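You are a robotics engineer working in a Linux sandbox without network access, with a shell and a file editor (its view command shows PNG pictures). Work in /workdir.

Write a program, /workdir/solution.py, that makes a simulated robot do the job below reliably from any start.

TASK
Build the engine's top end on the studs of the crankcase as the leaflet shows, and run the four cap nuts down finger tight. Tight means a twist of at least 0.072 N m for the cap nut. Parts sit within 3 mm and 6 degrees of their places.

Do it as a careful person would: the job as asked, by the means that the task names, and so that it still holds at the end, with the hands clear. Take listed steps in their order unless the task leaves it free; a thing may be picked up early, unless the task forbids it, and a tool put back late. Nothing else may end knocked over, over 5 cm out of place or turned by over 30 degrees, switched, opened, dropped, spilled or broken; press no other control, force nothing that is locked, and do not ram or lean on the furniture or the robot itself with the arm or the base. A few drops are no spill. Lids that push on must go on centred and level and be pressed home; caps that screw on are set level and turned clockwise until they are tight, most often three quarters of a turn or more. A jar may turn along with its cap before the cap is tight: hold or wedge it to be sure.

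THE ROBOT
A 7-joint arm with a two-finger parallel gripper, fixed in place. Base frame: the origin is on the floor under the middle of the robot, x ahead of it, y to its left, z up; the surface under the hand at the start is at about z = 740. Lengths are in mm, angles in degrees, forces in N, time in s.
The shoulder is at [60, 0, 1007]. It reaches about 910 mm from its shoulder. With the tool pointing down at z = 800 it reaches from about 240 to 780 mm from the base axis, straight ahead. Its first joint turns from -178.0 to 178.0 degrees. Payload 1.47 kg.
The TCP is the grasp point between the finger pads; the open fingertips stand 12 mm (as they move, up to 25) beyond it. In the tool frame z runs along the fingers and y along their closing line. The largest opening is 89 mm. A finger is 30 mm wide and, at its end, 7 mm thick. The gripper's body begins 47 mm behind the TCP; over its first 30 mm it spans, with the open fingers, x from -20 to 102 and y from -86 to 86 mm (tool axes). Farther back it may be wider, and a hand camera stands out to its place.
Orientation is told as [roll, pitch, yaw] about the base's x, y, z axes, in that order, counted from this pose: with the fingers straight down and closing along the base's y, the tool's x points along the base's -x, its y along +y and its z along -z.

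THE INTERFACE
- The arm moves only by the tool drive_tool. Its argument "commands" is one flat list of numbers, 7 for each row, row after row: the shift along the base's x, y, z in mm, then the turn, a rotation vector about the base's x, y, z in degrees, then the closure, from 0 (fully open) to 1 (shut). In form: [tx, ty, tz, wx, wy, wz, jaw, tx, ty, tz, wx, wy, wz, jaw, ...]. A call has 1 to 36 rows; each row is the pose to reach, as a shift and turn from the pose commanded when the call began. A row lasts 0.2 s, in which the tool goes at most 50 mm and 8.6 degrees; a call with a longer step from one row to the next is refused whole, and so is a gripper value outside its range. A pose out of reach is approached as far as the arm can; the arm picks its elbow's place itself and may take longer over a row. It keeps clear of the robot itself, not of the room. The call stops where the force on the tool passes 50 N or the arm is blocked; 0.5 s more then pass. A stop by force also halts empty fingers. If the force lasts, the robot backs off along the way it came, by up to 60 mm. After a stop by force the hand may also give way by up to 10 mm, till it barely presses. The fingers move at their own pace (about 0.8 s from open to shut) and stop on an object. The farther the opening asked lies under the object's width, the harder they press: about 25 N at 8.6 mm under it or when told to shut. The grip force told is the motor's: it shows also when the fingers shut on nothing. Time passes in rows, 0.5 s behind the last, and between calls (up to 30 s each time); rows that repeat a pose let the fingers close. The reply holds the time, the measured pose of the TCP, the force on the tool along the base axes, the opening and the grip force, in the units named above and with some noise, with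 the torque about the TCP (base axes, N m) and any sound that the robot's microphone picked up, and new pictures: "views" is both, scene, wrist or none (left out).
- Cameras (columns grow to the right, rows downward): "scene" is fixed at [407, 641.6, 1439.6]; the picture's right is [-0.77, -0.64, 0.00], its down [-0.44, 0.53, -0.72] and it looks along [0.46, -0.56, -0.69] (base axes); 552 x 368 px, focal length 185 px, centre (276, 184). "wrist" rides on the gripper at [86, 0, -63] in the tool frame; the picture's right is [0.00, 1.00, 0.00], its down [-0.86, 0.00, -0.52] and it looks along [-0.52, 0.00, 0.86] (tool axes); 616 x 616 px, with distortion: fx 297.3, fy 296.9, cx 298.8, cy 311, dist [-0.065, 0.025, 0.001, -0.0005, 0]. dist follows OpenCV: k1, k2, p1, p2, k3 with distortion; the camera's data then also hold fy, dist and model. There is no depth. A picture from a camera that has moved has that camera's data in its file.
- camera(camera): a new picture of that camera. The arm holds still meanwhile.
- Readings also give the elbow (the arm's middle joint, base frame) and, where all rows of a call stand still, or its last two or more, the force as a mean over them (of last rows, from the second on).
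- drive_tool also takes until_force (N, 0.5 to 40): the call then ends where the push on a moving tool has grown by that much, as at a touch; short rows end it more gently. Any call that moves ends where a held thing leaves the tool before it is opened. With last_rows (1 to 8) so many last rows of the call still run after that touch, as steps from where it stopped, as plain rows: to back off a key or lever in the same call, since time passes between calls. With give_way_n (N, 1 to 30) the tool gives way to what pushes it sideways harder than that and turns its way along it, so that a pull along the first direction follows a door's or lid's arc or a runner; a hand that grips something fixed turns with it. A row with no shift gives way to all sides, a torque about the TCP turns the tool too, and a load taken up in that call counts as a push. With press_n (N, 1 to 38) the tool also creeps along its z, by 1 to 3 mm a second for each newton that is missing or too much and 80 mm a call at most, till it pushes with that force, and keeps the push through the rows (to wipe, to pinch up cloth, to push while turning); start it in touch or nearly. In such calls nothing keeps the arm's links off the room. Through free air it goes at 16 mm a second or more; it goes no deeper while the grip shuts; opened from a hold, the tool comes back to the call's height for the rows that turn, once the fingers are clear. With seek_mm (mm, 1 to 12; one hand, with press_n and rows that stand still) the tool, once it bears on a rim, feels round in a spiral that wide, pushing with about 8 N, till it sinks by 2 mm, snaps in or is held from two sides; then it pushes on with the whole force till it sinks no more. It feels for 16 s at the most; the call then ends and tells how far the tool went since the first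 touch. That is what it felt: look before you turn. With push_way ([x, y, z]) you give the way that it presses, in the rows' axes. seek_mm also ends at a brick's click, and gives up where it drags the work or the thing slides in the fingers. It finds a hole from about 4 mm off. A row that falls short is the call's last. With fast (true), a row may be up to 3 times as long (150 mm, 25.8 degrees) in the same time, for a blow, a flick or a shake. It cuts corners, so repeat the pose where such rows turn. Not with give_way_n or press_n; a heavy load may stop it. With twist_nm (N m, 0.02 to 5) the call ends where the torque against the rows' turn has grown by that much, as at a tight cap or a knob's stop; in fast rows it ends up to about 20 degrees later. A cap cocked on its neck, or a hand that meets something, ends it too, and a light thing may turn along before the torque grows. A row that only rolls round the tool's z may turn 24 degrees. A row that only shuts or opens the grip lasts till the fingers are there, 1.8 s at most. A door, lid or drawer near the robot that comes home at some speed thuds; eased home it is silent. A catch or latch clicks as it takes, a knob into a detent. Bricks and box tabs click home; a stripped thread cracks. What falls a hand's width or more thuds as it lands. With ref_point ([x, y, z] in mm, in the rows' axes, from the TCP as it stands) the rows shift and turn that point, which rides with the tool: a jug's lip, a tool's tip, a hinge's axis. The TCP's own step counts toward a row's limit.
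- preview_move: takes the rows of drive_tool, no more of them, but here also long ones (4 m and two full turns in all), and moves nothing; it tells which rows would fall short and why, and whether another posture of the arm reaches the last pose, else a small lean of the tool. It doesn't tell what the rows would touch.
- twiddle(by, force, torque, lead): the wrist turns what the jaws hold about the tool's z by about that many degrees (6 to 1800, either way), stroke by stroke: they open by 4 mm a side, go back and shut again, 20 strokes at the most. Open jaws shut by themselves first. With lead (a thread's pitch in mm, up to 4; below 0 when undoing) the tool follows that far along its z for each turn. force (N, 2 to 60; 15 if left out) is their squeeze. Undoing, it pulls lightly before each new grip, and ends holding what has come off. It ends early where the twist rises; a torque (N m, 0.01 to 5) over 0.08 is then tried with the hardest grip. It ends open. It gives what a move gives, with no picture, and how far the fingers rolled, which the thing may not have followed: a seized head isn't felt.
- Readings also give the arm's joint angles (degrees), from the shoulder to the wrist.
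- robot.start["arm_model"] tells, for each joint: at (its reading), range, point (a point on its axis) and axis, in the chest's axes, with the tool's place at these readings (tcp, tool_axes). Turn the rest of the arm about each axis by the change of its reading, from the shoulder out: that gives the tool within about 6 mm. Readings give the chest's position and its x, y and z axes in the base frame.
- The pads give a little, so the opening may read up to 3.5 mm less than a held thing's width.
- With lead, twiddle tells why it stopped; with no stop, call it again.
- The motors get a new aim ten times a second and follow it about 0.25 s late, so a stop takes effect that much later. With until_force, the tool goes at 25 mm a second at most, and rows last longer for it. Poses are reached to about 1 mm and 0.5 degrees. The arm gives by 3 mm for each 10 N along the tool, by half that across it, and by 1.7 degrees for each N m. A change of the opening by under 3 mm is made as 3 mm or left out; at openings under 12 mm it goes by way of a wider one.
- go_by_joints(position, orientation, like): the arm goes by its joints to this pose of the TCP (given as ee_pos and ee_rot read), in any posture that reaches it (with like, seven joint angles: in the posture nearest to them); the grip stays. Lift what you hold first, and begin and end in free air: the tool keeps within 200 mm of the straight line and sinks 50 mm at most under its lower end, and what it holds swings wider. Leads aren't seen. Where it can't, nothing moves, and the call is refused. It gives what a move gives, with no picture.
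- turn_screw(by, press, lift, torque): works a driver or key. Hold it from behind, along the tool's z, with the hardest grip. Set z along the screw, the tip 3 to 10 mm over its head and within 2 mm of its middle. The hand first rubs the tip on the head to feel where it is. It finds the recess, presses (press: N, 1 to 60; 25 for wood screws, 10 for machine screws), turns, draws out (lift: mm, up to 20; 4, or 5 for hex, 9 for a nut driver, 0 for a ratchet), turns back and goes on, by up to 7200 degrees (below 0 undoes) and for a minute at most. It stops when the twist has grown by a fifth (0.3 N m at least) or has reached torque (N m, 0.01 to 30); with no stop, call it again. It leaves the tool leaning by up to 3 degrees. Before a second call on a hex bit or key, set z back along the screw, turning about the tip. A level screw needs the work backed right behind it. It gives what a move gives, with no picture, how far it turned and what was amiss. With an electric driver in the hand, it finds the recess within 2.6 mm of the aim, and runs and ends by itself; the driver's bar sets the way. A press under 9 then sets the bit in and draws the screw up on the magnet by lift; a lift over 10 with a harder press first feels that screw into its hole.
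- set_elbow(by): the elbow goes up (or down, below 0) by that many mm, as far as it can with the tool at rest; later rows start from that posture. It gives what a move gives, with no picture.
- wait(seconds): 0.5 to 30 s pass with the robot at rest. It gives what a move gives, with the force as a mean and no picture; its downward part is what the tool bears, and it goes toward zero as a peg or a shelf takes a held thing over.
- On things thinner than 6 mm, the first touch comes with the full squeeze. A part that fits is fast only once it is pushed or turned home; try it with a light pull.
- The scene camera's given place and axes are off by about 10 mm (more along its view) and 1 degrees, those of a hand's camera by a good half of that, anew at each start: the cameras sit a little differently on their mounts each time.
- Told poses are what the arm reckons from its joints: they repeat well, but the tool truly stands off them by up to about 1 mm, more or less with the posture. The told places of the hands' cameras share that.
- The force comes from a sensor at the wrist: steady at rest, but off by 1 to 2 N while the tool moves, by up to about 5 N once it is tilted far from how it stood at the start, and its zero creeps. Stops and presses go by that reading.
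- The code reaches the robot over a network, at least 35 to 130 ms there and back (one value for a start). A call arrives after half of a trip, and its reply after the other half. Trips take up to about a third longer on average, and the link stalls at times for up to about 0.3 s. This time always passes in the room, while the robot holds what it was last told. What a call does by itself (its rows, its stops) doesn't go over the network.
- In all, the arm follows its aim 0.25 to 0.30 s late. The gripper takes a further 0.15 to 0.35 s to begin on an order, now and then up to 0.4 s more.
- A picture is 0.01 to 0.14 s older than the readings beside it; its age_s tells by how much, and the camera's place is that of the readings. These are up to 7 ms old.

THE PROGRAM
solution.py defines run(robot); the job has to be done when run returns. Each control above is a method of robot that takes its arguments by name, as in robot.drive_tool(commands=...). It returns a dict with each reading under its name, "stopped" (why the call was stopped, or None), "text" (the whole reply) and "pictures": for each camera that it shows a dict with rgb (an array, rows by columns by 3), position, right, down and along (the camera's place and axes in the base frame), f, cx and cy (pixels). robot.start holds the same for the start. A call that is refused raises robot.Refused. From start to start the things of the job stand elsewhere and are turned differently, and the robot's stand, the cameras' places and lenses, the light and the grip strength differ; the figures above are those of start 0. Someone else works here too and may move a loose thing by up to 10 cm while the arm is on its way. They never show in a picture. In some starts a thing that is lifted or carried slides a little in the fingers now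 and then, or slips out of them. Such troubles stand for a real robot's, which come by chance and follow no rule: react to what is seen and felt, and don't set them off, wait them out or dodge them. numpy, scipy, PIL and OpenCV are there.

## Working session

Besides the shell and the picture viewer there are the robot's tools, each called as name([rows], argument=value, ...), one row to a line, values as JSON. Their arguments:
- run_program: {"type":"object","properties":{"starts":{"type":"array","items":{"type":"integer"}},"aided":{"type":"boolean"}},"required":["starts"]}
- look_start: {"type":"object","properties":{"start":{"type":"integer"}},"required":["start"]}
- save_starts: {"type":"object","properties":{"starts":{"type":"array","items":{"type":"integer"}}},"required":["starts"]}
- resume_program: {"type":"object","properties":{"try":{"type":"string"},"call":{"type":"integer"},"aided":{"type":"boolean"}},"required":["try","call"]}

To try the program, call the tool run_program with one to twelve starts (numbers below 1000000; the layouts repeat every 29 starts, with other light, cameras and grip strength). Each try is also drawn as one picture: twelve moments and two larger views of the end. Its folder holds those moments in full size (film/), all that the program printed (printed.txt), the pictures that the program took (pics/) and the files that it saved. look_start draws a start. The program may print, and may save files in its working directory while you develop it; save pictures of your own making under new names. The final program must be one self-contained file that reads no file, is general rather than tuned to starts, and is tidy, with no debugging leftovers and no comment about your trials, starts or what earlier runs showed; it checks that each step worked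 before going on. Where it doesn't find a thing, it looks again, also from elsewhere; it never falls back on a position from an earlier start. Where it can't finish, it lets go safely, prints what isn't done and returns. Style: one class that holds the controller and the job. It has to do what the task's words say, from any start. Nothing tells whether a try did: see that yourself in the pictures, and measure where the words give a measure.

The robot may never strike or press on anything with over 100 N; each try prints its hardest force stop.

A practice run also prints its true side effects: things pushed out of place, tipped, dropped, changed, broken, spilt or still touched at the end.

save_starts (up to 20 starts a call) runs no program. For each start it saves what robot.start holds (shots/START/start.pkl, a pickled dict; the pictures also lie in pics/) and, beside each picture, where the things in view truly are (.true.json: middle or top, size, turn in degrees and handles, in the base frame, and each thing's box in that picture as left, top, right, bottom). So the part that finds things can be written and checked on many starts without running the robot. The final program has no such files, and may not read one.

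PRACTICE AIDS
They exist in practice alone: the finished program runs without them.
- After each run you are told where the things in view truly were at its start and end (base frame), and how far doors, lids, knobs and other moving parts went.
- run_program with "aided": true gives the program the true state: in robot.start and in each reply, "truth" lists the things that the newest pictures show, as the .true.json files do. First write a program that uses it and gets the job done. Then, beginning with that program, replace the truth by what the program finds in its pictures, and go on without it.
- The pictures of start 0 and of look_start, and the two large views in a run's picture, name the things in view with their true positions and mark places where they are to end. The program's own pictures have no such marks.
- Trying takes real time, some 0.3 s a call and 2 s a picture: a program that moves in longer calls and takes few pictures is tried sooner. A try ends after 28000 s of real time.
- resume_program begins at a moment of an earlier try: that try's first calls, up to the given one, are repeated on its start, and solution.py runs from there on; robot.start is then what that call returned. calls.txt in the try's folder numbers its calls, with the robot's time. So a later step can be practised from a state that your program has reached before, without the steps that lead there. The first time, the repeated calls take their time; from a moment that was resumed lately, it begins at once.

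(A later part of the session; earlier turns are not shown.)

```bash
cd /workdir; cat src/00_head.py src/05_parts.py src/10_init.py src/20_motion.py
```

```text
"""Builds an engine's top end on the studs of its crankcase.

Lengths are in mm and angles in degrees. A pose is a 4 x 4 matrix. A part's frame
has its origin on the cylinder's axis in its top face, x away from the chain
tunnel and z up; the engine's frame is the same, on the crankcase's deck.
"""
import contextlib
import functools
import heapq
import itertools
import re

import cv2
import numpy as np
from scipy import fft
from scipy.optimize import least_squares
from scipy.spatial.transform import Rotation

UP = np.array([0.0, 0.0, 1.0])
TOOL_DOWN = np.diag([-1.0, 1.0, -1.0])
ON_ITS_SIDE = np.array([[0.0, 0.0, 1.0], [0.0, 1.0, 0.0], [-1.0, 0.0, 0.0]])
FULL_OPEN = 88.8
CAMERA_PITCH = 31.2
SHADE_STEPS = np.float32(4000)


class Mishap(Exception):
    """A step didn't go as planned; it may be tried again."""


class Record:
    """A bundle of named values that equals only itself."""

    def __init__(self, **values):
        self.__dict__.update(values)


def unit(v):
    v = np.asarray(v, float)
    return v / np.maximum(np.linalg.norm(v, axis=-1, keepdims=True), 1e-9)


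def spin(vector):
    """Rotation matrix of a rotation vector."""
    return cv2.Rodrigues(np.radians(np.asarray(vector, float)))[0]


def turn_of(matrix):
    """Rotation vector of a rotation matrix."""
    return Rotation.from_matrix(matrix[:3, :3]).as_rotvec(degrees=True)


def pose(position=(0, 0, 0), rotation=None):
    result = np.eye(4)
    result[:3, 3] = position
    if rotation is not None:
        result[:3, :3] = rotation
    return result


def flat(x, y, z, yaw=0.0):
    return pose((x, y, z), spin((0, 0, yaw)))


def inverse(frame):
    return pose(-frame[:3, :3].T @ frame[:3, 3], frame[:3, :3].T)


def carry(frame, points):
    return np.asarray(points, float) @ frame[:3, :3].T + frame[:3, 3]


def shifted(frame, shift):
    return pose(frame[:3, 3] + shift, frame[:3, :3])


def gap(a, b):
    """Distance and angle between two poses."""
    return np.linalg.norm(b[:3, 3] - a[:3, 3]), np.linalg.norm(turn_of(b @ inverse(a)))


def blend(a, b, part):
    return pose(a[:3, 3] + part * (b[:3, 3] - a[:3, 3]), spin(part * turn_of(b @ inverse(a))) @ a[:3, :3])


def heading(vector):
    return np.degrees(np.arctan2(vector[1], vector[0]))


def bearing(angle):
    return np.array([np.cos(np.radians(angle)), np.sin(np.radians(angle)), 0.0])


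def wrap(angle):
    return (angle + 180.0) % 360.0 - 180.0


def angle_between(a, b):
    return np.degrees(np.arccos(np.clip(unit(a) @ unit(b), -1, 1)))


def attitude(side, lean=0.0, roll=0.0):
    """Tool axes with the camera toward the heading `side` and the hand leaning that way."""
    return spin((0, 0, side + 180)) @ spin((0, -lean, 0)) @ spin((roll, 0, 0)) @ TOOL_DOWN


def tip_reach(width):
    """How far the fingertips stand beyond the TCP; they move on an arc."""
    swing = 35.5 - (FULL_OPEN - width) / 2
    return np.sqrt(55.0 ** 2 - swing ** 2) - 30.0


def first(entry):
    return entry[0]


def climb(rate, values, moves, steps):
    """Raises rate(values) by trying each move at each step size; returns the rate and the values."""
    best = rate(values)
    for step in steps:
        for move in itertools.chain(*zip(moves, -moves)):
            while (score := rate(values + step * move)) > best:
                values, best = values + step * move, score
    return best, values


def disc(radius):
    x, y = np.mgrid[-int(radius):int(radius) + 1, -int(radius):int(radius) + 1]
    return (np.hypot(x, y) <= radius + 0.25).astype(np.uint8)


def peaks(score, radius, least):
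    """Indices of the local maxima above a level, the highest first."""
    score = score.astype(np.float32)
    tops = np.argwhere((score > least) & (score >= cv2.dilate(score, disc(radius))))
    return [tuple(top) for top in tops[np.argsort(-score[tuple(tops.T)])]]


def light_of(shades):
    """Logarithm of the brightness. Shades are the square roots of red, green and blue."""
    return 2 * np.log(shades.mean(-1))


def tint_of(shades):
    """Logarithms of red over green and of green over blue."""
    return -2 * np.diff(np.log(shades), axis=-1)


def brass_of(shades):
    red, yellow = np.moveaxis(tint_of(shades), -1, 0)
    return np.clip((yellow - np.maximum(np.abs(red), 0.2) - 0.15) / 0.2, 0, 1)


def steel_of(shades):
    red, yellow = np.moveaxis(tint_of(shades), -1, 0)
    return np.clip(np.minimum(red - 0.5 * yellow + 0.17, 0.3 - np.maximum(np.abs(red), np.abs(yellow))) / 0.08, 0, 1)


def corners(low, high):
    return np.array(list(itertools.product(*zip(low, high))), float)


def hand_pieces(width):
    """The hand as hexahedra in the tool frame: four corners at each of two levels."""
    def prism(x0, y0, z0, x1, y1, z1):
        return np.array([[x, y, z] for xs, ys, z in ((x0, y0, z0), (x1, y1, z1))
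                         for x in xs for y in ys], float)

    tip, half = tip_reach(width), width / 2
    finger = [prism((-15, 15), (half, half + 7), tip, (-15, 15), (half, half + 7), tip - 15),
              prism((-16, 16), (half, half + 10), tip - 15, (-16, 16), (half, half + 11), tip - 38),
              prism((-16, 16), (half + 2, half + 20), tip - 38, (-16, 16), (half + 2, half + 30), tip - 55),
              prism((-8, 8), (half + 5, half + 36), tip - 55, (-8, 8), (25, half + 42), tip - 80)]
    body = [prism((-20, 29), (-49, 49), -47, (-38, 38), (-45, 45), -150),
            prism((-58, -20), (-17, 17), -77, (-58, -20), (-17, 17), -116),
            prism((80, 100), (-20, 20), -52, (72, 110), (-20, 20), -75),
            prism((60, 110), (-20, 20), -75, (30, 90), (-20, 20), -115)]
    return finger + [piece * (1, -1, 1) for piece in finger] + body


@functools.cache
def hand_points(width):
    """Points on the fingers and on the rest of the hand, close enough that no stud fits between them."""
    def skin(piece, spacing):
        piece = piece.reshape(2, 2, 2, 3)
        counts = [int(np.linalg.norm(np.diff(piece, axis=axis), axis=-1).max() / spacing) + 2 for axis in range(3)]
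        a, b, c = (np.linspace((1, 0), (0, 1), count) for count in counts)
        outer = np.pad(np.zeros(np.subtract(counts, 2), bool), 1, constant_values=True)
        return np.einsum("ai,bj,ck,ijkn->abcn", a, b, c, piece)[outer]

    pieces = hand_pieces(width)
    return [np.asfortranarray(np.vstack([skin(piece, spacing) for piece in group]), np.float32)
            for group, spacing in ((pieces[:8], 4.5), (pieces[8:], 7))]


def stroke(vertices, z=0.0):
    """Points and tangents along a line of (x, y) vertices."""
    vertices = np.c_[vertices, np.full(len(vertices), z)]
    pieces = []
    for start, end in zip(vertices, vertices[1:]):
        count = int(np.linalg.norm(end - start) / 2.5) + 1
        parts = (np.arange(count)[:, None] + 0.5) / count
        pieces.append(np.c_[start + parts * (end - start), np.tile(unit(end - start), (count, 1))])
    return np.vstack(pieces)


def ring(x, y, radius, z=0.0):
    angles = np.linspace(0, 2 * np.pi, int(2 * radius) + 12, endpoint=False)
    cos, sin, zero = np.cos(angles), np.sin(angles), np.zeros_like(angles)
    return np.c_[x + radius * cos, y + radius * sin, z + zero, -sin, cos, zero]


def both_sides(vertices, z=0.0):
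    return [stroke(np.multiply(vertices, (1, side)), z) for side in (1, -1)]


def window(left, right, half):
    return both_sides([(left, 0), (left, half - 2), (left + 2, half), (right - 2, half), (right, half - 2), (right, 0)])


def box(left, right, half, top=0.0, y=0.0, depth=0.0):
    return corners((left, y - half, top - depth), (right, y + half, top))


def flat_part(name, height, lines, solids, tint=None):
    """A part known by the lines of its top face. A solid is a convex outline followed by its openings."""
    return Record(name=name, height=height, lines=np.vstack(lines), solids=solids, tint=tint, profile=None, least=0.5)


def turned_part(name, least, profile, rims):
    """A part known by its (z, radius) profile and the rims that show; its origin is on its axis."""
    profile = np.array(profile, float)
    cloud = np.vstack([ring(0, 0, radius, z) for z, radius in profile])[:, :3]
    return Record(name=name, height=profile[-1, 0], lines=np.vstack([ring(0, 0, radius, z) for z, radius in rims]),
                  solids=[[cloud]], tint=None, profile=profile, least=least)


def gasket(name, height, openings, lines, tint):
    outlines = [np.vstack(outline)[:, :3] for outline in [RIM] + openings]
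    return flat_part(name, height, RIM + WIDE_HOLES + sum(openings, lines), [outlines], tint)


DECK, PISTON_TOP, STUD_TIP = 100.0, 39.0, 153.5
STUDS = np.array([(28.0, 27.0), (-28.0, -27.0), (28.0, -27.0), (-28.0, 27.0)])
RIM = both_sides([(-63.1, 0), (-62.1, 23.8), (-58.2, 27.2), (-50.5, 28.1), (-43.4, 31), (-34.4, 36.3), (-15, 37.1),
                  (15, 37.1), (34.5, 35.9), (37.3, 32.4), (38.3, 0)])
TUNNEL = window(-55.7, -42.2, 20.6)
WIDE_HOLES = [ring(x, y, 5.1) for x, y in STUDS]
HOLES = [ring(x, y, 3.5) for x, y in STUDS]
BOSSES = [ring(x, y, 8.0) for x, y in STUDS]
RAILS = (-135, -89, -23, 23, 89, 135)

BASE_GASKET = gasket("base gasket", 1.0, [TUNNEL, [ring(0, 0, 28.2)]], [], (-0.35, 0.3))
FIRE_GASKET = gasket("fire ring gasket", 1.5, [TUNNEL, [ring(0, 0, 25.2)]], [ring(0, 0, 28.5)], (0.07, 0.05))
COVER_GASKET = gasket("cover gasket", 1.0, [window(-55.7, 28, 18.6)], [], (0.72, 0.75))
BARREL = flat_part("barrel", 76.0, RIM + TUNNEL + WIDE_HOLES[:2] + HOLES[2:] + [ring(0, 0, 25.0)],
                   [[box(-63, 47.5, 46, depth=76)]])
HEAD = flat_part("head", 52.0,
                 RIM + HOLES + both_sides([(-56, 0), (-56, 16.7), (-54, 18.7), (-38, 18.7), (-38, 13)])
                 + both_sides([(-28, 13), (-28, 18.7), (16, 18.7), (16, 13)]) + both_sides([(27.7, 0), (27.7, 16)]),
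                 [[box(-63, 47.5, 46, depth=52), box(-27, 15, 18.7)], [box(-27, 15, 18.7, -19.5)]])
COVER = flat_part("cover", 25.0,
                  [boss[np.abs(boss[:, 1]) > 22] for boss in BOSSES] + HOLES
                  + both_sides([(-58.4, 0), (-58.4, 21.5), (-35, 21.5)]) + both_sides([(-21, 21.5), (21, 21.5)])
                  + both_sides([(31.5, 0), (31.5, 19)]),
                  [[box(-63, 38, 37, -21, depth=4)], [box(-59, 32, 22)]] + [[boss[:, :3]] for boss in BOSSES])
BLOCK = flat_part("block", 12.0,
                  both_sides([(-145, 0), (-145, 42), (145, 42), (145, 0)])
                  + [ring(x, 20, 5.1) for x in (-128, -88, -48, -8)],
                  [[box(-145, 145, 42)]] + [[box(x - 5, x + 5, 3.5, 7, y)] for x in (62, 116) for y in (-11, 11)])
RACK = flat_part("rack", 12.0,
                 [stroke([(side * 52, y - 4), (side * 66, y - 4), (side * 66, y + 4), (side * 52, y + 4)])
                  for y in RAILS for side in (-1, 1)]
                 + [stroke([(x, -130), (x, 130)], -6) for x in (-64, -54, 54, 64)],
                 [[box(-66, 66, 4, 0, y)] for y in RAILS] + [[box(x - 5, x + 5, 139, -5)] for x in (-59, 59)])
CRANKCASE = flat_part("crankcase", DECK, RIM + TUNNEL + [ring(0, 0, 25.0, PISTON_TOP)],
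                      [[box(left, right, half, top - DECK)] for left, right, half, top in (
                          (-100, 88, 72, 8), (-13, 2, 69, 43), (-60, 50, 62, 50), (-66, 52, 55, 81), (-66, 44, 43, 91),
                          (-64, 39, 38, DECK))]
                      + [[ring(x, y, 7.5, 14 - DECK)[:, :3]] for x in (-88, 76) for y in (-60, 60)]
                      + [[ring(x, y, 3, STUD_TIP)[:, :3]] for x, y in STUDS] + [[ring(0, 0, 25, PISTON_TOP)[:, :3]]])
DRUM_SIZES, DRUM_AXIS = ((52, 74, 34), (-88, -66, 38), (-93, -88, 9)), -50.0
DRUMS = flat_part("the crankcase's round ends", 0.0, RIM,
                  [[box(left, right, radius * bearing(angle)[0], DRUM_AXIS + radius * bearing(angle + 15)[1])]
                   for left, right, radius in DRUM_SIZES for angle in range(0, 90, 15)])
FIXTURES = (CRANKCASE, DRUMS, BLOCK, RACK)
DOWEL = turned_part("dowel", 0.35, [(0, 5), (16, 5)], [(0, 5), (16, 5), (16, 3.4), (0, 3.4)])
NUT = turned_part("cap nut", 0.6, [(0, 7.7), (1.5, 7.7), (1.5, 6.5), (9.5, 6.5), (9.5, 6), (10.5, 6), (12.8, 5.55),
                              (14.7, 4.25), (16, 2.3), (16.5, 0.3)], [(0, 7.7), (1.5, 7.7), (9.5, 6.5)])
CAMSHAFT = turned_part("camshaft", 0.35, [(-39, 15.5), (-34, 15.5), (-34, 7), (-23, 7), (-23, 13), (-15, 13), (-15, 7),
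                                    (-5, 7), (-5, 10), (5, 10), (5, 7), (13, 7), (13, 10), (23, 10), (23, 7), (31, 7),
                                    (31, 13), (39, 13)],
                       [(-39, 15.5), (-34, 15.5), (-23, 13), (-15, 13), (-5, 10), (5, 10), (13, 10), (23, 10),
                        (31, 13), (39, 13)])
GASKETS, CASTINGS = (BASE_GASKET, FIRE_GASKET, COVER_GASKET), (BARREL, HEAD, COVER)
STACK = ([(DOWEL, pose((*stud, -8))) for stud in STUDS[:2]]
         + [(BASE_GASKET, pose((0, 0, 1))), (BARREL, pose((0, 0, 65)))]
         + [(DOWEL, pose((*stud, 57))) for stud in STUDS[:2]]
         + [(FIRE_GASKET, pose((0, 0, 66.5))), (HEAD, pose((0, 0, 118.5))),
            (CAMSHAFT, pose((-14.3, 0, 118), ON_ITS_SIDE)), (COVER_GASKET, pose((0, 0, 119.5))),
            (COVER, pose((0, 0, 144.5)))]
         + [(NUT, pose((*stud, 144.5))) for stud in STUDS])
TOUCH_SPOTS = {COVER: [(-45, 0, 0), (-12, 0, 0), (20, 0, 0)], BARREL: [(0, -31, 0), (0, 31, 0), (32, 0, 0), (-34, 0, 0)],
               HEAD: [(0, -28, 0), (0, 28, 0), (33, 0, 0)]}
DRAG_PRESS = {BARREL: 20, HEAD: 20, COVER: 9}
METALS = {NUT: brass_of, DOWEL: steel_of}
NUT_LYING = 98.0
RESTS = {NUT: {0: 0, 10: 0.3, 20: 1, 30: 2.5, NUT_LYING: 7, 80: 8, 120: 8},
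         DOWEL: {0: 0, 10: 1, 18: 3, 90: 7}, CAMSHAFT: {90: 0}}
LEAFLET_LEAN, LEAFLET_HEIGHT = 26.0, 270.0
MARGINS, CRAMPED = (1, 3, 6, 10, 16, 24), (3.0, 1.2, 0.4, 0.0)
BOWL = np.vstack([ring(0, 0, np.sin(angle), -np.cos(angle))[:, :3] for angle in np.radians([10, 30, 50, 70, 90])])
FOREARM = np.array([(0, -8), (0, 28), (0, 62), (45, 20), (45, 60), (90, 15), (90, 55), (135, 30), (180, 8), (225, 0), (270, 0)])
JOINT_RESERVE = np.array([(10, 10), (10, 10), (10, 10), (18, 8), (15, 15), (10, 10), (18, 18)])
TALLEST, CRUISE, CEILING = 85.0, 310.0, 440.0
HOVER, DOWEL_FALL = 22.0, 26.0
DETOUR = 7.0
NUT_TWIST = 0.12
PRESSING_WIDTH = 65.0
AREA, SEARCHED = np.array([560, 460]), np.array([400, 320])


@functools.cache
def bulk(part):
    """Points all over a part's outside, or over the box that holds it."""
    cloud = np.vstack([solid[0] for solid in part.solids])
    if part.profile is not None:
        return cloud
    low, high = cloud.min(0), cloud.max(0)
    xs, ys = (np.linspace(a, b, int((b - a) / 12) + 2) for a, b in zip(low[:2], high))
    return np.array(list(itertools.product(xs, ys, (-part.height, 0))))


class TopEndBuilder:
    """The controller and the job."""

    def __init__(self, robot):
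        self.robot = robot
        start = robot.start
        self.read(start)
        self.jaw = 0.0
        self.aim = self.tool
        model = start["arm_model"]
        chest = np.array(start["chest position"])
        self.arm = Record(at=np.array(model["at"]), limits=np.array(model["range"]),
                          points=np.array(model["point"]) + chest, axes=unit(model["axis"]),
                          tool=self.tool.copy())
        self.shoulder = self.arm.points[0]
        self.mount = self.told_axes = None
        self.bench = 740.0
        self.area = self.to_cells = self.engine = self.drums = self.ground = self.bench_top = None
        self.overviews = []
        self.things = []
        self.built = []
        self.held = None
        self.failed = []
        self.vacant = []
        self.scans = 0

    # ------------------------------------------------------------------ kinematics

    def forward(self, joints):
        """The tool's pose, and each joint's point and axis."""
        rotation, shift, points, axes = np.eye(3), np.zeros(3), [], []
        for point, axis, angle in zip(self.arm.points, self.arm.axes, joints - self.arm.at):
            points.append(rotation @ point + shift)
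            axes.append(rotation @ axis)
            rotation = rotation @ spin(axis * angle)
            shift = points[-1] - rotation @ point
        return pose(shift, rotation) @ self.arm.tool, np.array(points), np.array(axes)

    def solve(self, goal, seed=None):
        """Elbow-up joint angles for a tool pose, or None."""
        wrist = carry(goal, (0, 0, -247)) - self.shoulder
        if np.linalg.norm(wrist) > 722:
            return None
        if seed is None:
            azimuth = heading(wrist)
            seed = [azimuth, 10, 0, 100, 0, 80, wrap(azimuth - heading(goal[:3, 1]) - 90)]
        joints = np.array(seed, float)
        ease = np.array([1, 1, 0.05, 1, 1, 1, 1])
        for _ in range(25):
            tool, points, axes = self.forward(joints)
            error = np.r_[(goal[:3, 3] - tool[:3, 3]) / 300, np.radians(turn_of(goal @ inverse(tool)))]
            if np.abs(error).max() < 1e-3:
                break
            jacobian = np.vstack([np.cross(axes, tool[:3, 3] - points).T / 300, axes.T]) * ease
            step = ease * (jacobian.T @ np.linalg.solve(jacobian @ jacobian.T + 2e-4 * np.eye(6), error))
            joints += np.degrees(step * min(1.0, 0.5 / np.abs(step).max()))
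        else:
            return None
        return joints

    def posture(self, goal, seed=None, spare=1.0):
        """Joint angles for a pose that keep so much of the usual reserve from their limits, or None."""
        joints = self.solve(goal, seed)
        if joints is None:
            return None
        low, high = (self.arm.limits + spare * JOINT_RESERVE * (1, -1)).T
        return joints if np.all((low < joints) & (joints < high)) and joints[5] > 12 * spare else None

    # ------------------------------------------------------------------ moving

    def read(self, reply):
        rotation = Rotation.from_euler("xyz", reply["ee_rot"], degrees=True).as_matrix()
        self.tool = pose(reply["ee_pos"], rotation @ TOOL_DOWN)
        self.joints = np.array(reply["joint angles"], float)
        self.force = np.array(reply.get("mean force", reply["wrist_force"]), float)
        self.width = reply["gripper_width"]
        self.reply = reply
        return reply

    def call(self, control, **arguments):
        try:
            return self.read(getattr(self.robot, control)(**arguments))
        except self.robot.Refused as refusal:
            self.aim = self.tool
            raise Mishap(f"a move was refused: {refusal}") from None

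    def drive(self, rows, **options):
        return self.call("drive_tool", commands=[float(value) for row in rows for value in (*row, self.jaw)], **options)

    def pause(self, rows=1, **options):
        return self.drive(np.zeros((rows, 6)), **options)

    def swing(self, goal, joints):
        """Goes to a pose by the joints; False if the robot finds no way there."""
        angles = Rotation.from_matrix(goal[:3, :3] @ TOOL_DOWN).as_euler("xyz", degrees=True)
        try:
            self.call("go_by_joints", position=goal[:3, 3].tolist(), orientation=angles.tolist(), like=joints.tolist())
        except Mishap:
            return False
        self.aim = self.tool if self.reply["stopped"] else goal
        self.check_hold()
        return True

    def follow(self, path, **options):
        """Drives through poses, one to a row; False if it stopped or fell short."""
        for start in range(0, len(path), 22):
            poses = path[start:start + 22]
            rows = [np.r_[goal[:3, 3] - self.aim[:3, 3], turn_of(goal @ inverse(self.aim))] for goal in poses]
            stopped = self.drive(rows, **options)["stopped"]
            arrived = not stopped and np.all(np.less(gap(self.tool, poses[-1]), (6, 3)))
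            self.aim = poses[-1] if arrived else self.tool
            self.check_hold()
            if not arrived:
                return False
        return True

    def glide(self, goal, pace=30.0, **options):
        """A straight move of `pace` mm a row at the most."""
        length, angle = gap(self.aim, goal)
        count = int(max(length / pace, angle / min(7.5, pace / 3))) + 1
        return self.follow([blend(self.aim, goal, part / count) for part in range(1, count + 1)], **options)

    def settle(self, goal, pace=30.0):
        """A straight move through free air, corrected for what the arm gives under its load."""
        for _ in range(4):
            if not self.glide(goal, pace):
                return False
            length, angle = gap(self.tool, goal)
            if length < 0.6 and angle < 0.35:
                break
            self.aim = blend(self.aim, self.tool, 1.0 if length > 1.3 else 0.5)
        return length < 2

    def set_width(self, width):
        self.jaw = float(np.clip(1 - width / FULL_OPEN, 0, 1))
        self.pause()
        self.pause(2)

    def check_hold(self):
        if self.held and (self.width < self.held.least or "left" in (self.reply["stopped"] or "")):
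            name, self.held = self.held.thing.part.name, None
            raise Mishap(f"the {name} has left the fingers")
```

```bash
cd /workdir; cat src/55_travel.py src/57_looking.py src/60_grasps.py
```

```text
    # ------------------------------------------------------------------ getting about

    def ascent(self, tool, joints, height, spare=0.7):
        """Steps from a pose up toward a height over the bench, drawn sideways only as far as the reach demands."""
        way = [Record(tool=tool, joints=joints, drawn=False)]
        outward = unit((tool[:3, 3] - self.shoulder) * (1, 1, 0))
        while (last := way[-1]).tool[2, 3] < self.bench + height:
            for pull in (0, -6, -12, 8, -20, -30, 20):
                tool = shifted(last.tool, 25 * UP + pull * outward)
                if (joints := self.posture(tool, last.joints, spare)) is not None:
                    way.append(Record(tool=tool, joints=joints, drawn=last.drawn or pull != 0))
                    break
            else:
                break
        return way

    def crossing(self, start, end):
        """Steps from one posture to another, with all joints turning evenly."""
        errors = [step.tool @ inverse(self.forward(step.joints)[0]) for step in (start, end)]

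        def step_at(part):
            joints = start.joints + part * (end.joints - start.joints)
            return Record(tool=blend(*errors, part) @ self.forward(joints)[0], joints=joints)

        probes = [step_at(part).tool for part in np.linspace(0, 1, 9)]
        count = int(8 * np.max([np.divide(gap(a, b), (30, 7)) for a, b in zip(probes, probes[1:])])) + 1
        return [step_at(part) for part in np.linspace(0, 1, count + 1)]

    def skyline(self):
        """The chart to travel by: a part may have been put anywhere since it was last seen."""
        return [np.maximum(layer, self.bench + TALLEST) for layer in self.chart()]

    def clears(self, skyline, tool, joints, least=15):
        load = carry(self.held.grip, bulk(self.held.thing.part)) if self.held else None
        return self.leeway(skyline, tool, self.width, 3, joints, load) >= least

    def route(self, goal):
        """The legs of the lowest clear way to a pose: up, across and down."""
        skyline = self.skyline()
        ways = [self.ascent(self.aim, self.joints, CEILING, -1), self.ascent(goal, self.solve(goal), CEILING)]
        for height in np.arange(max(self.aim[2, 3], goal[2, 3]), max(way[-1].tool[2, 3] for way in ways) + 25, 25):
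            up, down = (way[:1 + sum(step.tool[2, 3] < height - 1 for step in way)] for way in ways)
            across = self.crossing(up[-1], down[-1])
            if all(self.clears(skyline, step.tool, step.joints) for step in across):
                return up, across, down[::-1]
        raise Mishap("there is no clear way for the arm")

    def travel(self, goal):
        for _ in range(3):
            up, across, down = self.route(goal)
            if all(self.follow([step.tool for step in leg[1:]]) for leg in (up, across)):
                self.raise_elbow(down[0].joints)
                if self.follow([step.tool for step in down[1:]]):
                    return
            if self.reply["stopped"]:
                raise Mishap(f"the arm was stopped on its way: {self.reply['stopped']}")
        raise Mishap("the arm fell short of its way")

    def raise_elbow(self, joints):
        """Brings the arm back to the planned posture, if its elbow has strayed on the way."""
        if np.linalg.norm(self.forward(joints)[1][3] - self.forward(self.joints)[1][3]) > 30:
            skyline = self.skyline()
            way = self.crossing(Record(tool=self.aim, joints=self.joints), Record(tool=self.aim, joints=joints))
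            if all(self.clears(skyline, step.tool, step.joints, 0) for step in way):
                self.swing(self.aim, joints)

    def rise(self):
        """Goes up till the hand and its load are clear of everything."""
        skyline, path = self.skyline(), []
        for step in self.ascent(self.aim, self.joints, CEILING, -1):
            path.append(step.tool)
            if self.clears(skyline, step.tool, step.joints):
                break
        return len(path) < 2 or self.glide(path[1], 8) and self.follow(path[2:])

    def approach(self, goal):
        """Travels to the first clear place over a pose; returns the steps down from there."""
        skyline, path = self.skyline(), []
        for step in self.ascent(goal, self.solve(goal), CEILING):
            path.append(step.tool)
            if len(path) > 1 and self.clears(skyline, step.tool, step.joints):
                break
        self.travel(path[-1])
        return path[-2::-1]

    def lower_by_steps(self, path):
        """Goes down, feeling for anything in the way."""
        if not self.follow(path, until_force=7):
            raise Mishap("something is in the hand's way down")
        self.settle(self.aim)

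    def close_in(self, goal):
        """The last, slow step down; returns how far the tool stayed off."""
        if self.glide(goal, 5, until_force=6):
            self.settle(goal)
        return gap(self.tool, goal)[0]

    # ------------------------------------------------------------------ looking about

    def look(self, point, distance=215.0, slant=28.0, side=None, unlike=()):
        """A picture of a point: from about that far, that slant and that side, as reach and room allow."""
        skyline, relief, options = self.skyline(), self.relief(), []
        side = heading(self.aim[:3, 0]) if side is None else side
        for turn, tilt, farther in itertools.product(range(-180, 180, 30), range(-30, 51, 10), (0, 45, 100)):
            direction = np.sin(np.radians(tilt)) * bearing(side + turn) + np.cos(np.radians(tilt)) * UP
            cost = abs(abs(tilt) - slant) / 10 + abs(tilt - CAMERA_PITCH) / 40 + farther / 40 + abs(turn) / 100
            cost += 10 * any(angle_between(direction, view.eye[:3, 3] - point) < 35 for view in unlike)
            eye = point + (distance + farther) * direction
            options.append((cost + 6 * (not self.in_sight(relief, eye, point - 3 * UP)), eye, side + turn, tilt))
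        for _, *stand in sorted(options, key=first):
            tool = self.camera_pose(*stand)
            if (joints := self.posture(tool)) is not None and self.clears(skyline, tool, joints):
                self.travel(tool)
                return self.snap()
        raise Mishap("there is no place to look from")

    def look_round(self, part, frame, count):
        """Pairs of pictures of a part; each pair has one from a new side."""
        point = np.r_[self.middle(part, frame)[:2], carry(frame, bulk(part))[:, 2].max()]
        views = [self.look(point)]
        for _ in range(count):
            views.append(self.look(point, unlike=views))
            yield views[-2:]

    def find_stand(self):
        """Looks round for the red plate under the crankcase; its place becomes the middle of the work area."""
        self.overviews.append(self.snap())
        foot, ahead = self.shoulder * (1, 1, 0), heading(self.tool[:3, 3] - self.shoulder)
        for turns in ((-35, 0, 35), (75, -75), (-115, 115)):
            for turn in turns:
                goal = self.camera_pose(foot + 450 * bearing(ahead + turn) + (self.bench + 490) * UP, ahead + turn + 25, 8)
                if self.swing(goal, self.solve(goal)):
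                    self.overviews.append(self.snap())
            score, centre, yaw = self.spot_plate(self.overviews)
            if score > 200:
                yaw += 180 * (bearing(yaw + 90) @ (centre - foot) < 0)
                self.area = flat(*centre[:2], self.bench, yaw) @ pose((5, 0, 0))
                self.to_cells = shifted(inverse(self.area), (*AREA, self.bench))
                return
        raise Mishap("the crankcase is not in sight")

    def spot_plate(self, views):
        """The score, middle and yaw of the best match for the plate's red border."""
        grid = self.lattice(flat(*self.shoulder[:2], self.bench + 8), 800, 800, 4)
        red, count = 0.0, 1e-3
        for view in views:
            shades, seen = self.rectify(view, grid)
            tint = tint_of(shades)
            red, count = red + (seen & (tint[..., 0] > 0.8) & (tint[..., 1] < 0.35)), count + seen
        red, matches = np.minimum(1, 2 * red / count).astype(np.float32), []
        for yaw in range(0, 180, 3):
            local = np.abs(self.lattice(flat(0, 0, 0, -yaw), 140, 140, 4))
            outside = np.maximum(local[..., 0] - 93, local[..., 1] - 72)
            score = cv2.filter2D(red, -1, np.float32(np.abs(outside + 11) < 11) - (np.abs(outside - 15.5) < 9.5))
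            matches.append((score.max(), grid.reshape(-1, 3)[score.argmax()], yaw))
        return max(matches, key=first)

    def scan(self):
        """Pictures of the whole work area, from other places each time."""
        shift, views = 45 * (self.scans > 0) * bearing(137 * self.scans), []
        for index, (x, y) in enumerate([(-255, -130), (-255, 130), (-85, 130), (-85, -130),
                                        (85, -130), (85, 130), (255, 130), (255, -130)]):
            point = carry(self.area, shift + (x, y, 0))
            side = heading(point - self.shoulder) + 70 * (-1) ** (index + self.scans + 1)
            views.append(self.look(point, 385, 8, side))
        self.scans += 1
        return views

    def survey(self):
        """Finds the crankcase, trues the camera, and finds all the parts."""
        self.find_stand()
        beyond = np.arange(-AREA[1], AREA[1] + 1.0)[:, None] + np.zeros(2 * AREA[0] + 1) - 190
        self.ground = np.float32(self.bench + np.clip(beyond / np.tan(np.radians(LEAFLET_LEAN)), 0, LEAFLET_HEIGHT))
        case = Record(part=CRANKCASE, pose=shifted(self.area, DECK * UP))
        self.things = [case]
        views = self.scan()
        middle = carry(case.pose, (0, 0, 100))
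        close = [self.look(middle, side=heading(middle - self.shoulder) + turn) for turn in (-135, -45, 45, 135)]
        self.overviews += views + close
        if self.calibrate(self.overviews) < 200:
            raise Mishap("the pictures have too little in common to true the camera")
        case.pose, share = self.fit_part(close, CRANKCASE, case.pose, (6, 6, 1, 0.1, 0.1, 3), (12, 8, 5, 3, 2))
        if share < 0.4:
            raise Mishap("the crankcase's deck is not made out")
        self.engine = flat(*case.pose[:2, 3], self.bench + DECK, heading(case.pose[:3, 0]))
        self.drums = Record(part=DRUMS, pose=self.engine)
        self.things.append(self.drums)
        self.take_stock(views + close)
        return True

    def take_stock(self, views):
        """Forgets where the loose things were, and finds them in the pictures."""
        self.things = [thing for thing in self.things if self.on_engine(thing)]
        zone = Record(frame=self.area, half=SEARCHED)
        for part in (BLOCK, RACK, *CASTINGS, *GASKETS, CAMSHAFT, NUT, DOWEL):
            count = (4 if part in (NUT, DOWEL) else 1) - sum(thing.part is part for thing in self.things)
            if count:
                self.things += self.detect(views, part, zone, count)
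        self.chart_clutter(self.overviews + views)

    def on_engine(self, thing):
        return thing.pose[2, 3] > self.bench + DECK - 15

    def locate(self, thing):
        """Measures a thing from close by."""
        part, middle = thing.part, self.middle(thing.part, thing.pose)
        zone = Record(frame=flat(*middle[:2], self.bench), half=[np.abs(bulk(part)).max() + 25] * 2)
        for views in self.look_round(part, thing.pose, 2):
            if found := self.detect(views, part, zone, anew=thing):
                thing.pose = found[0].pose
                return
        self.vacant.append(middle)
        raise Mishap(f"the {part.name} is not where it was seen")

    def confirm(self, thing):
        """A last look from between the fingers."""
        seen = self.weigh([self.snap()], thing.part, thing.pose, self.relief([thing]))
        moved = self.middle(thing.part, seen.pose) - self.middle(thing.part, thing.pose)
        if seen.score < 0.5 * thing.part.least or np.linalg.norm(moved[:2]) > 5:
            raise Mishap(f"the {thing.part.name} has been moved")

    def examine(self, part, seat):
        """The pose of a part that is on its seat or has stuck over it; None if the pictures show none."""
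        for views in self.look_round(part, seat, 4):
            score, frame = self.find_fitted(views, part, seat)
            if score > part.least:
                return frame
        return None

    def sits(self, thing, seat):
        off = self.middle(thing.part, thing.pose) - self.middle(thing.part, seat)
        return np.hypot(*off[:2]) < 3 and abs(off[2]) < 2.3 and angle_between(thing.pose[:3, 2], seat[:3, 2]) < 4.5

    # ------------------------------------------------------------------ ways to take a thing

    @staticmethod
    def pinch(point, rotation, on_pad, opening, hold, cost, squeeze=0.0, roll=0.0, skew=0.0):
        """A grasp that puts a spot of the pads, given as (x, distance from the tips), at a point.

        A part that is taken with the hand rolled or skewed comes square to the pads as they shut.
        The hand may stay higher by `spare`, and the pads will still cover the point.
        """
        x, depth = on_pad
        askew = spin(skew * UP) @ rotation @ spin((roll, 0, 0))
        down = -askew[2]
        spare = min((depth - 1) / down[2], (13 - x * np.sign(down[0])) / (abs(down[0]) + 1e-6))
        spot = pose((-x, 0, depth + hold / 2 * abs(down[1]) - tip_reach(hold)))
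        return Record(tool=pose(point, askew) @ spot, square=pose(point, rotation) @ spot, spare=max(spare, 0.0),
                      opening=opening, hold=hold, widths=(hold, min(hold + 9, FULL_OPEN)), squeeze=squeeze, cost=cost,
                      exact=not (roll or skew))

    def grasps(self, thing):
        """All the ways to take a thing, with what speaks against each as its cost."""
        if thing.part.profile is None:
            return self.gasket_grasps(thing) if thing.part.tint else self.casting_grasps(thing)
        if thing.part is CAMSHAFT:
            return self.camshaft_grasps(thing)
        if abs(thing.pose[2, 2]) < 0.7:
            return self.lying_grasps(thing)
        return itertools.chain(self.standing_grasps(thing), self.corner_grasps(thing) if self.tucked(thing) else ())

    def tucked(self, thing):
        """Whether a small thing is in one of the corners under the crankcase's round ends."""
        return thing.part in (DOWEL, NUT) and bool(self.drum_gap(carry(thing.pose, bulk(thing.part))) < 28)

    def gasket_grasps(self, thing):
        """Grasps across the whole gasket, or across the strip at its end; the pads' lower corners hold it."""
        frame, strip = thing.pose, 13 if thing.part is FIRE_GASKET else 10
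        for side, lean in itertools.product((0, 180), (0, 20, 35, 39, -20, -35, -45, -52)):
            corner = carry(frame, bearing(side) * 27 * np.sign(lean) - 4.5 * UP if lean else (-5, 0, -4.5))
            on_pad, cost = (15 * np.sign(lean), 0), abs(lean) / 30
            yield self.pinch(corner, frame[:3, :3] @ attitude(side, lean), on_pad, 84, 74, cost, 71)
            if lean:
                yield self.pinch(carry(frame, (38.3 - strip / 2, 0, -5)), frame[:3, :3] @ attitude(side + 90, lean),
                                 on_pad, strip + 10, strip, cost + 3, strip - 4)

    def casting_grasps(self, thing):
        """Grasps of the cover's body, or of a side wall of the barrel or the head."""
        part, frame = thing.part, thing.pose
        x, y, opening, hold = {BARREL: (0, 33, 37, 26), HEAD: (-6, 32.3, 38, 27), COVER: (-2, 0, 58, 44)}[part]
        leans = (0, 10, -10, 20, -20) + (30, -30, -40) * (part is COVER)
        for side, wall, lean, roll in itertools.product((0, 180), (1, -1), leans, (0, 8, 15) + (22,) * (part is COVER)):
            depth = 17 - 15 * np.sin(np.radians(abs(lean))) - hold / 2 * np.sin(np.radians(roll))
            key = np.clip(depth / 2, 3, 7)
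            if y or roll or wall > 0:
                yield self.pinch(carry(frame, (x, wall * y, -key)), frame[:3, :3] @ attitude(side, lean),
                                 (lean / 6, max(depth - key, 2) + abs(lean) / 10), opening, hold,
                                 side / 360 + abs(lean) / 7 + roll / 2.5, roll=roll * wall * (1 if side else -1))

    def camshaft_grasps(self, thing):
        """Grasps end to end, by the lobes, or by the inner bearing."""
        axis = thing.pose[:3, 2]
        level = spin((0, 0, heading(axis))) @ spin((0, angle_between(axis, UP) - 90, 0))
        for side, lean in itertools.product((0, 180), (0, 15, -15, 30, -30, -45)):
            for x, roll in itertools.product((0, 8, -8), (0, 6, -6)):
                yield self.pinch(carry(thing.pose, (0, 0, -1)), level @ attitude(side + 90, lean), (x, 3), FULL_OPEN, 80,
                                 abs(lean) / 10 + abs(x) / 6 + abs(roll) / 3, roll=roll)
            for (along, hold, cost), roll in itertools.product(((9, 21, 4), (-9, 26, 6)), range(-30, 31, 10)):
                for opening in (hold + 10, hold + 6):
                    yield self.pinch(carry(thing.pose, (0, 0, along)), level @ attitude(side, lean, roll), (0, 6), opening,
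                                     hold, cost + side / 360 + abs(lean) / 10 + abs(roll) / 7 + (hold + 10 - opening) / 3)

    def standing_grasps(self, thing):
        """Grasps of a dowel or nut that stands on either end."""
        part, upright = thing.part, thing.pose[2, 2] > 0
        foot = carry(thing.pose, (0, 0, 0 if upright else part.height))
        key, reach, hold = (11.5, 8, 10) if part is DOWEL else (7.5, 4, 13) if upright else (14, 5, 15.5)
        for side, lean, x, roll, play in itertools.product(range(0, 360, 15), (0, 12, -12, 24, -24, 30, -30, 36, -40, -50, -60),
                                                           (0, 6, -6, 11, -11), (0, 12, -12, 24, -24), (13, 7)):
            if x * lean > -150 and (play < 10 or not roll):
                yield self.pinch(foot + key * UP, attitude(side, lean), (x, reach * np.cos(np.radians(lean))),
                                 hold + play + abs(roll) / 6, hold,
                                 abs(lean) / 20 + abs(x) / 15 + abs(roll) / 5 + (13 - play) / 4, roll=roll)

    def corner_grasps(self, thing):
        """Grasps of a standing dowel or nut with no more than a corner of the pads past its axis."""
        part, upright = thing.part, thing.pose[2, 2] > 0
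        foot = carry(thing.pose, (0, 0, 0 if upright else part.height))
        key, hold = (11.5, 10) if part is DOWEL else (6.5, 13) if upright else (12, 15.5)
        for side, end, lean, roll, past, play in itertools.product(range(0, 360, 5), (1, -1), range(0, 25, 6), (0, 8, -8),
                                                                   (1.5, 3), (7, 4.5)):
            grasp = self.pinch(foot + key * UP - end * past * bearing(side), attitude(side, end * lean), (-15 * end, 0),
                               hold + play, hold, 9 - past - play / 4 + abs(roll) / 8, roll=roll)
            grasp.spare, grasp.exact = 2.5, False
            yield grasp

    def lying_grasps(self, thing):
        """Grasps of a dowel or nut on its side: across its axis, or end to end."""
        part, radius = thing.part, thing.part.profile[0, 1]
        middle, axis = self.middle(part, thing.pose), heading(thing.pose[:3, 2])
        cloud = carry(thing.pose, bulk(part))
        for turn, skew in itertools.product((0, 180, 90, 270), (0, 15, -15, 30, -30, 45, -45)):
            hold = part.height if turn % 180 else 2 * radius
            point = middle if turn % 180 or part is DOWEL else carry(thing.pose, (0, 0, 2))
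            closing = bearing(axis + turn + skew + 90)
            spread = (cloud - point) @ closing
            point = point + closing * (spread.min() + spread.max()) / 2
            for lean, x, roll, play in itertools.product((0, 15, -15, 25, -25, 35, -35, -45, -55), (0, 6, -6, 11, -11),
                                                         (0, 10, -10), (12, 6)):
                if x * lean > -150 and (play < 10 or not roll):
                    yield self.pinch(point, attitude(axis + turn, lean), (x, min(4.0, radius - 1.5)), np.ptp(spread) + play,
                                     hold, abs(lean) / 40 + abs(x) / 15 + abs(roll) / 4 + abs(skew) / 10 + (12 - play) / 4
                                     + turn % 180 / 90, roll=roll, skew=skew)

    # ------------------------------------------------------------------ choosing a grasp

    def play(self, chart, tool, widths, level):
        """The hand's leeway while its fingers go from one opening to another."""
        return min(self.leeway(chart, tool, width, level) for width in widths)

    def room(self, chart, tool, widths):
        """The highest level of margins that the hand keeps at a pose that is free."""
        return next((level - 1 for level in (1, 2, 3) if self.play(chart, tool, widths, level) < 0), 3)

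    def reachable(self, chart, tool, width, load=None):
        """Whether the arm can come straight down to a pose, and get there from above the studs."""
        joints = self.posture(tool)
        if joints is None or self.leeway(chart, tool, width, 0, joints) < 0:
            return False
        way = self.ascent(tool, joints, CRUISE)
        return len(way) > 1 and not way[1].drawn and way[-1].tool[2, 3] >= self.bench + CRUISE and all(
            self.leeway(chart, step.tool, width, 1, step.joints, load) >= 0 for step in way if step.drawn)

    def fit_in(self, chart, thing, grasp, tucked):
        """Raises a grasp clear of what is under it, and adds to its cost; False if there is no room for it.

        The hand comes to a thing from above, or along its fingers if the thing is tucked under an overhang.
        """
        widths = grasp.opening, grasp.hold
        lift = max(0.0, 0.5 - self.play(chart, grasp.tool, widths, 0))
        if lift > grasp.spare + 0.5:
            return False
        grasp.tool = shifted(grasp.tool, lift * UP)
        grasp.start = grasp.tool @ pose(-35 * UP) if tucked else shifted(grasp.tool, 25 * UP)
        grasp.grip = inverse(shifted(grasp.square, lift * UP)) @ thing.pose
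        if thing.part is DOWEL and grasp.grip[2, 2] > 0:
            grasp.grip = grasp.grip @ pose(DOWEL.height * UP, TOOL_DOWN)
        room = self.room(chart, grasp.tool, widths)
        if tucked:
            hand = carry(grasp.tool, np.vstack(hand_points(round(grasp.opening))))
            room = min(room, np.searchsorted((-0.7, 0.5, 1.5, 3), self.drum_gap(hand)) - 1)
        grasp.cost += 3 * lift / (grasp.spare + 1) + CRAMPED[room]
        grasp.cost += 4 * sum(np.all(np.less(gap(grasp.tool, tool), (12, 25))) for tool in self.failed)
        return room >= 0

    def choose(self, thing, seat, without=()):
        """The best grasp, or None. Its plan leads onto the seat or, if that is better, to a free place on the bench."""
        part, chart, sites = thing.part, self.chart([thing, *without]), self.sites(thing)
        tucked = self.tucked(thing)
        under = self.close_chart([thing, self.drums, *without]) if tucked else chart
        queue = sorted((grasp.cost, rank, grasp, False) for rank, grasp in enumerate(self.grasps(thing)))
        plans, best, tried, floor = {}, None, 0, DETOUR * (1 + thing.relaid) * (seat is None)
        while queue and not (best and (queue[0][0] + floor >= best.cost or tried > 25)):
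            _, rank, grasp, fitted = heapq.heappop(queue)
            if not fitted:
                if self.fit_in(under, thing, grasp, tucked):
                    heapq.heappush(queue, (grasp.cost, rank, grasp, True))
                continue
            if self.posture(grasp.tool) is None:
                continue
            direct = grasp.exact or part not in (DOWEL, NUT)
            key = (direct, *np.round(grasp.grip[:3, 2:] * (30, 0.7)).flat) if part in (DOWEL, NUT) else rank
            if key not in plans:
                plans[key] = self.plan(chart, thing, seat if direct else None, sites, grasp.grip, grasp.widths)
                tried += best is not None
            if plan := plans[key]:
                grasp.cost, grasp.seats = grasp.cost + plan.cost, plan.seats
                stages = [(under, grasp.tool)] + [(chart, grasp.start)] * tucked
                if (not best or grasp.cost < best.cost) and all(
                        self.reachable(*stage, grasp.opening, carry(grasp.grip, bulk(part))) for stage in stages):
                    best = grasp
        return best

    def plan(self, chart, thing, seat, sites, grip, widths):
        """What is best done with a thing in this grip, or None; each setting down makes the next one dearer."""
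        seating = None if seat is None else self.seating(chart, thing.part, seat, grip, widths)
        detour = DETOUR * (1 + thing.relaid)
        if seating and seating.cost < detour:
            return seating
        parking = self.parking(chart, thing.part, sites, grip, widths)
        if parking:
            parking.cost += detour
        return min(filter(None, (seating, parking)), key=lambda plan: plan.cost, default=None)

    def seating(self, chart, part, seat, grip, widths):
        """The best way to bring a held part down onto its seat: the part's pose there, and how far it must fall."""
        entry, least, best = self.entry_height(part, seat), DOWEL_FALL * (part is DOWEL), None
        if part is NUT and (angle_between(grip[:3, 2], -UP) > 4 or np.hypot(*grip[:2, 3]) > 2.5):
            return None
        for turn in range(0, 360, 15) if part in (DOWEL, NUT) else (0,):
            target = seat @ flat(0, 0, 0, turn)
            above = shifted(target, entry * UP) @ inverse(grip)
            falls = [max(least, entry - self.play(chart, above, widths, level)) for level in (0, 1)]
            cost = (falls[0] - least) / (4 if part.tint else 12) + min(falls[1] - falls[0], 20) / 30
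            if falls[0] > entry - 6 or best and cost >= best.cost:
                continue
            low = shifted(target, falls[0] * UP) @ inverse(grip)
            joints = self.posture(shifted(above, HOVER * UP))
            if joints is not None and (lower := self.posture(low, joints)) is not None:
                cost += abs(joints[6]) / 200
                if (not best or cost < best.cost) and self.leeway(chart, low, widths[1], 0, lower) > -0.1:
                    best = Record(seats=True, target=target, fall=falls[0], entry=entry, cost=cost)
        return best

    def entry_height(self, part, seat):
        """How far over its seat a part is when it meets the studs' tips."""
        return self.engine[2, 3] + STUD_TIP - carry(seat, bulk(part))[:, 2].min()

    def sites(self, thing):
        """A few free, level places to set a thing down; for a gasket, the free places on the rack."""
        part, relief = thing.part, self.relief([thing])
        if part.tint:
            places = [rack.pose @ flat(0, y, part.height, yaw) @ pose((12.4, 0, 0))
                      for rack in self.things if rack.part is RACK for y in (-112, 0, 112) for yaw in (0, 180)]
            return [place for place in places if gap(place, thing.pose)[0] > 50
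                    and self.lookup(relief, carry(place, bulk(part))).max() < place[2, 3] - part.height + 0.3]
        grid = self.lattice(self.area, *AREA, 4)
        heights = cv2.dilate(relief, disc(2))[::4, ::4] - self.bench
        radius = (np.linalg.norm(bulk(part)[:, :2], axis=1).max() if part.profile is None else part.height) / 4
        level = heights - cv2.erode(heights, disc(0.6 * radius + 4)) < 1
        free = cv2.dilate(heights, disc(radius + 5)) < heights + 1
        inside = cv2.erode(self.bench_top[::4, ::4], disc(radius + 6)) > 0
        inside &= np.all(np.abs(self.cells(grid) - AREA) < SEARCHED - 4 * radius - 20, -1)
        reach = np.linalg.norm((grid - self.shoulder)[..., :2], axis=-1)
        room = cv2.distanceTransform(np.uint8(heights < 30), cv2.DIST_L2, 5) * 4
        merit = 10 + np.minimum(room, 130) / 40 - np.maximum(np.abs(reach - 480) - 80, 0) / 40
        merit += np.minimum(cv2.distanceTransform(np.uint8(level & free), cv2.DIST_L2, 5), 5) / 5
        merit -= np.linalg.norm(grid - thing.pose[:3, 3], axis=-1) / 400
        merit *= level & free & inside & (heights < 14) & (np.abs(reach - 490) < 190)
        return [pose(grid[top] + heights[top] * UP) for top in peaks(merit, 15, 1)[:4]]

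    def parking(self, chart, part, sites, grip, widths):
        """The best way to set a held part down: the tool's pose, and the part's pose once it has come to rest."""
        axis, options = TOOL_DOWN @ grip[:3, 2], []
        hinge = unit(np.cross(axis, UP) + (0, 1e-6, 0))
        for rank, site in enumerate(sites):
            if part.tint:
                options.append((np.linalg.norm(site[:3, 3] - self.shoulder) / 200 - 2, site @ inverse(grip)))
                continue
            for (tilt, cost), side in itertools.product(RESTS.get(part, {0: 0}).items(), range(0, 360, 45)):
                tool = pose(rotation=spin(side * UP) @ spin(hinge * (angle_between(axis, UP) - tilt)) @ TOOL_DOWN)
                cloud = carry(tool @ grip, bulk(part))
                tool = shifted(tool, site[:3, 3] - np.r_[cloud[:, :2].mean(0), cloud[:, 2].min()])
                options.append((cost + rank / 3, tool))
        ranked = []
        for cost, tool in options:
            drop = max(0.3, -self.play(chart, tool, widths, 1))
            if drop < (20 if part in (DOWEL, NUT) else 5):
                ranked.append((cost + drop / 8, shifted(tool, drop * UP), drop))
        for cost, tool, drop in sorted(ranked, key=first):
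            if self.reachable(chart, tool, widths[1], carry(grip, bulk(part))):
                return Record(seats=False, tool=tool, rest=shifted(tool @ grip, -drop * UP), cost=cost)
        return None
```

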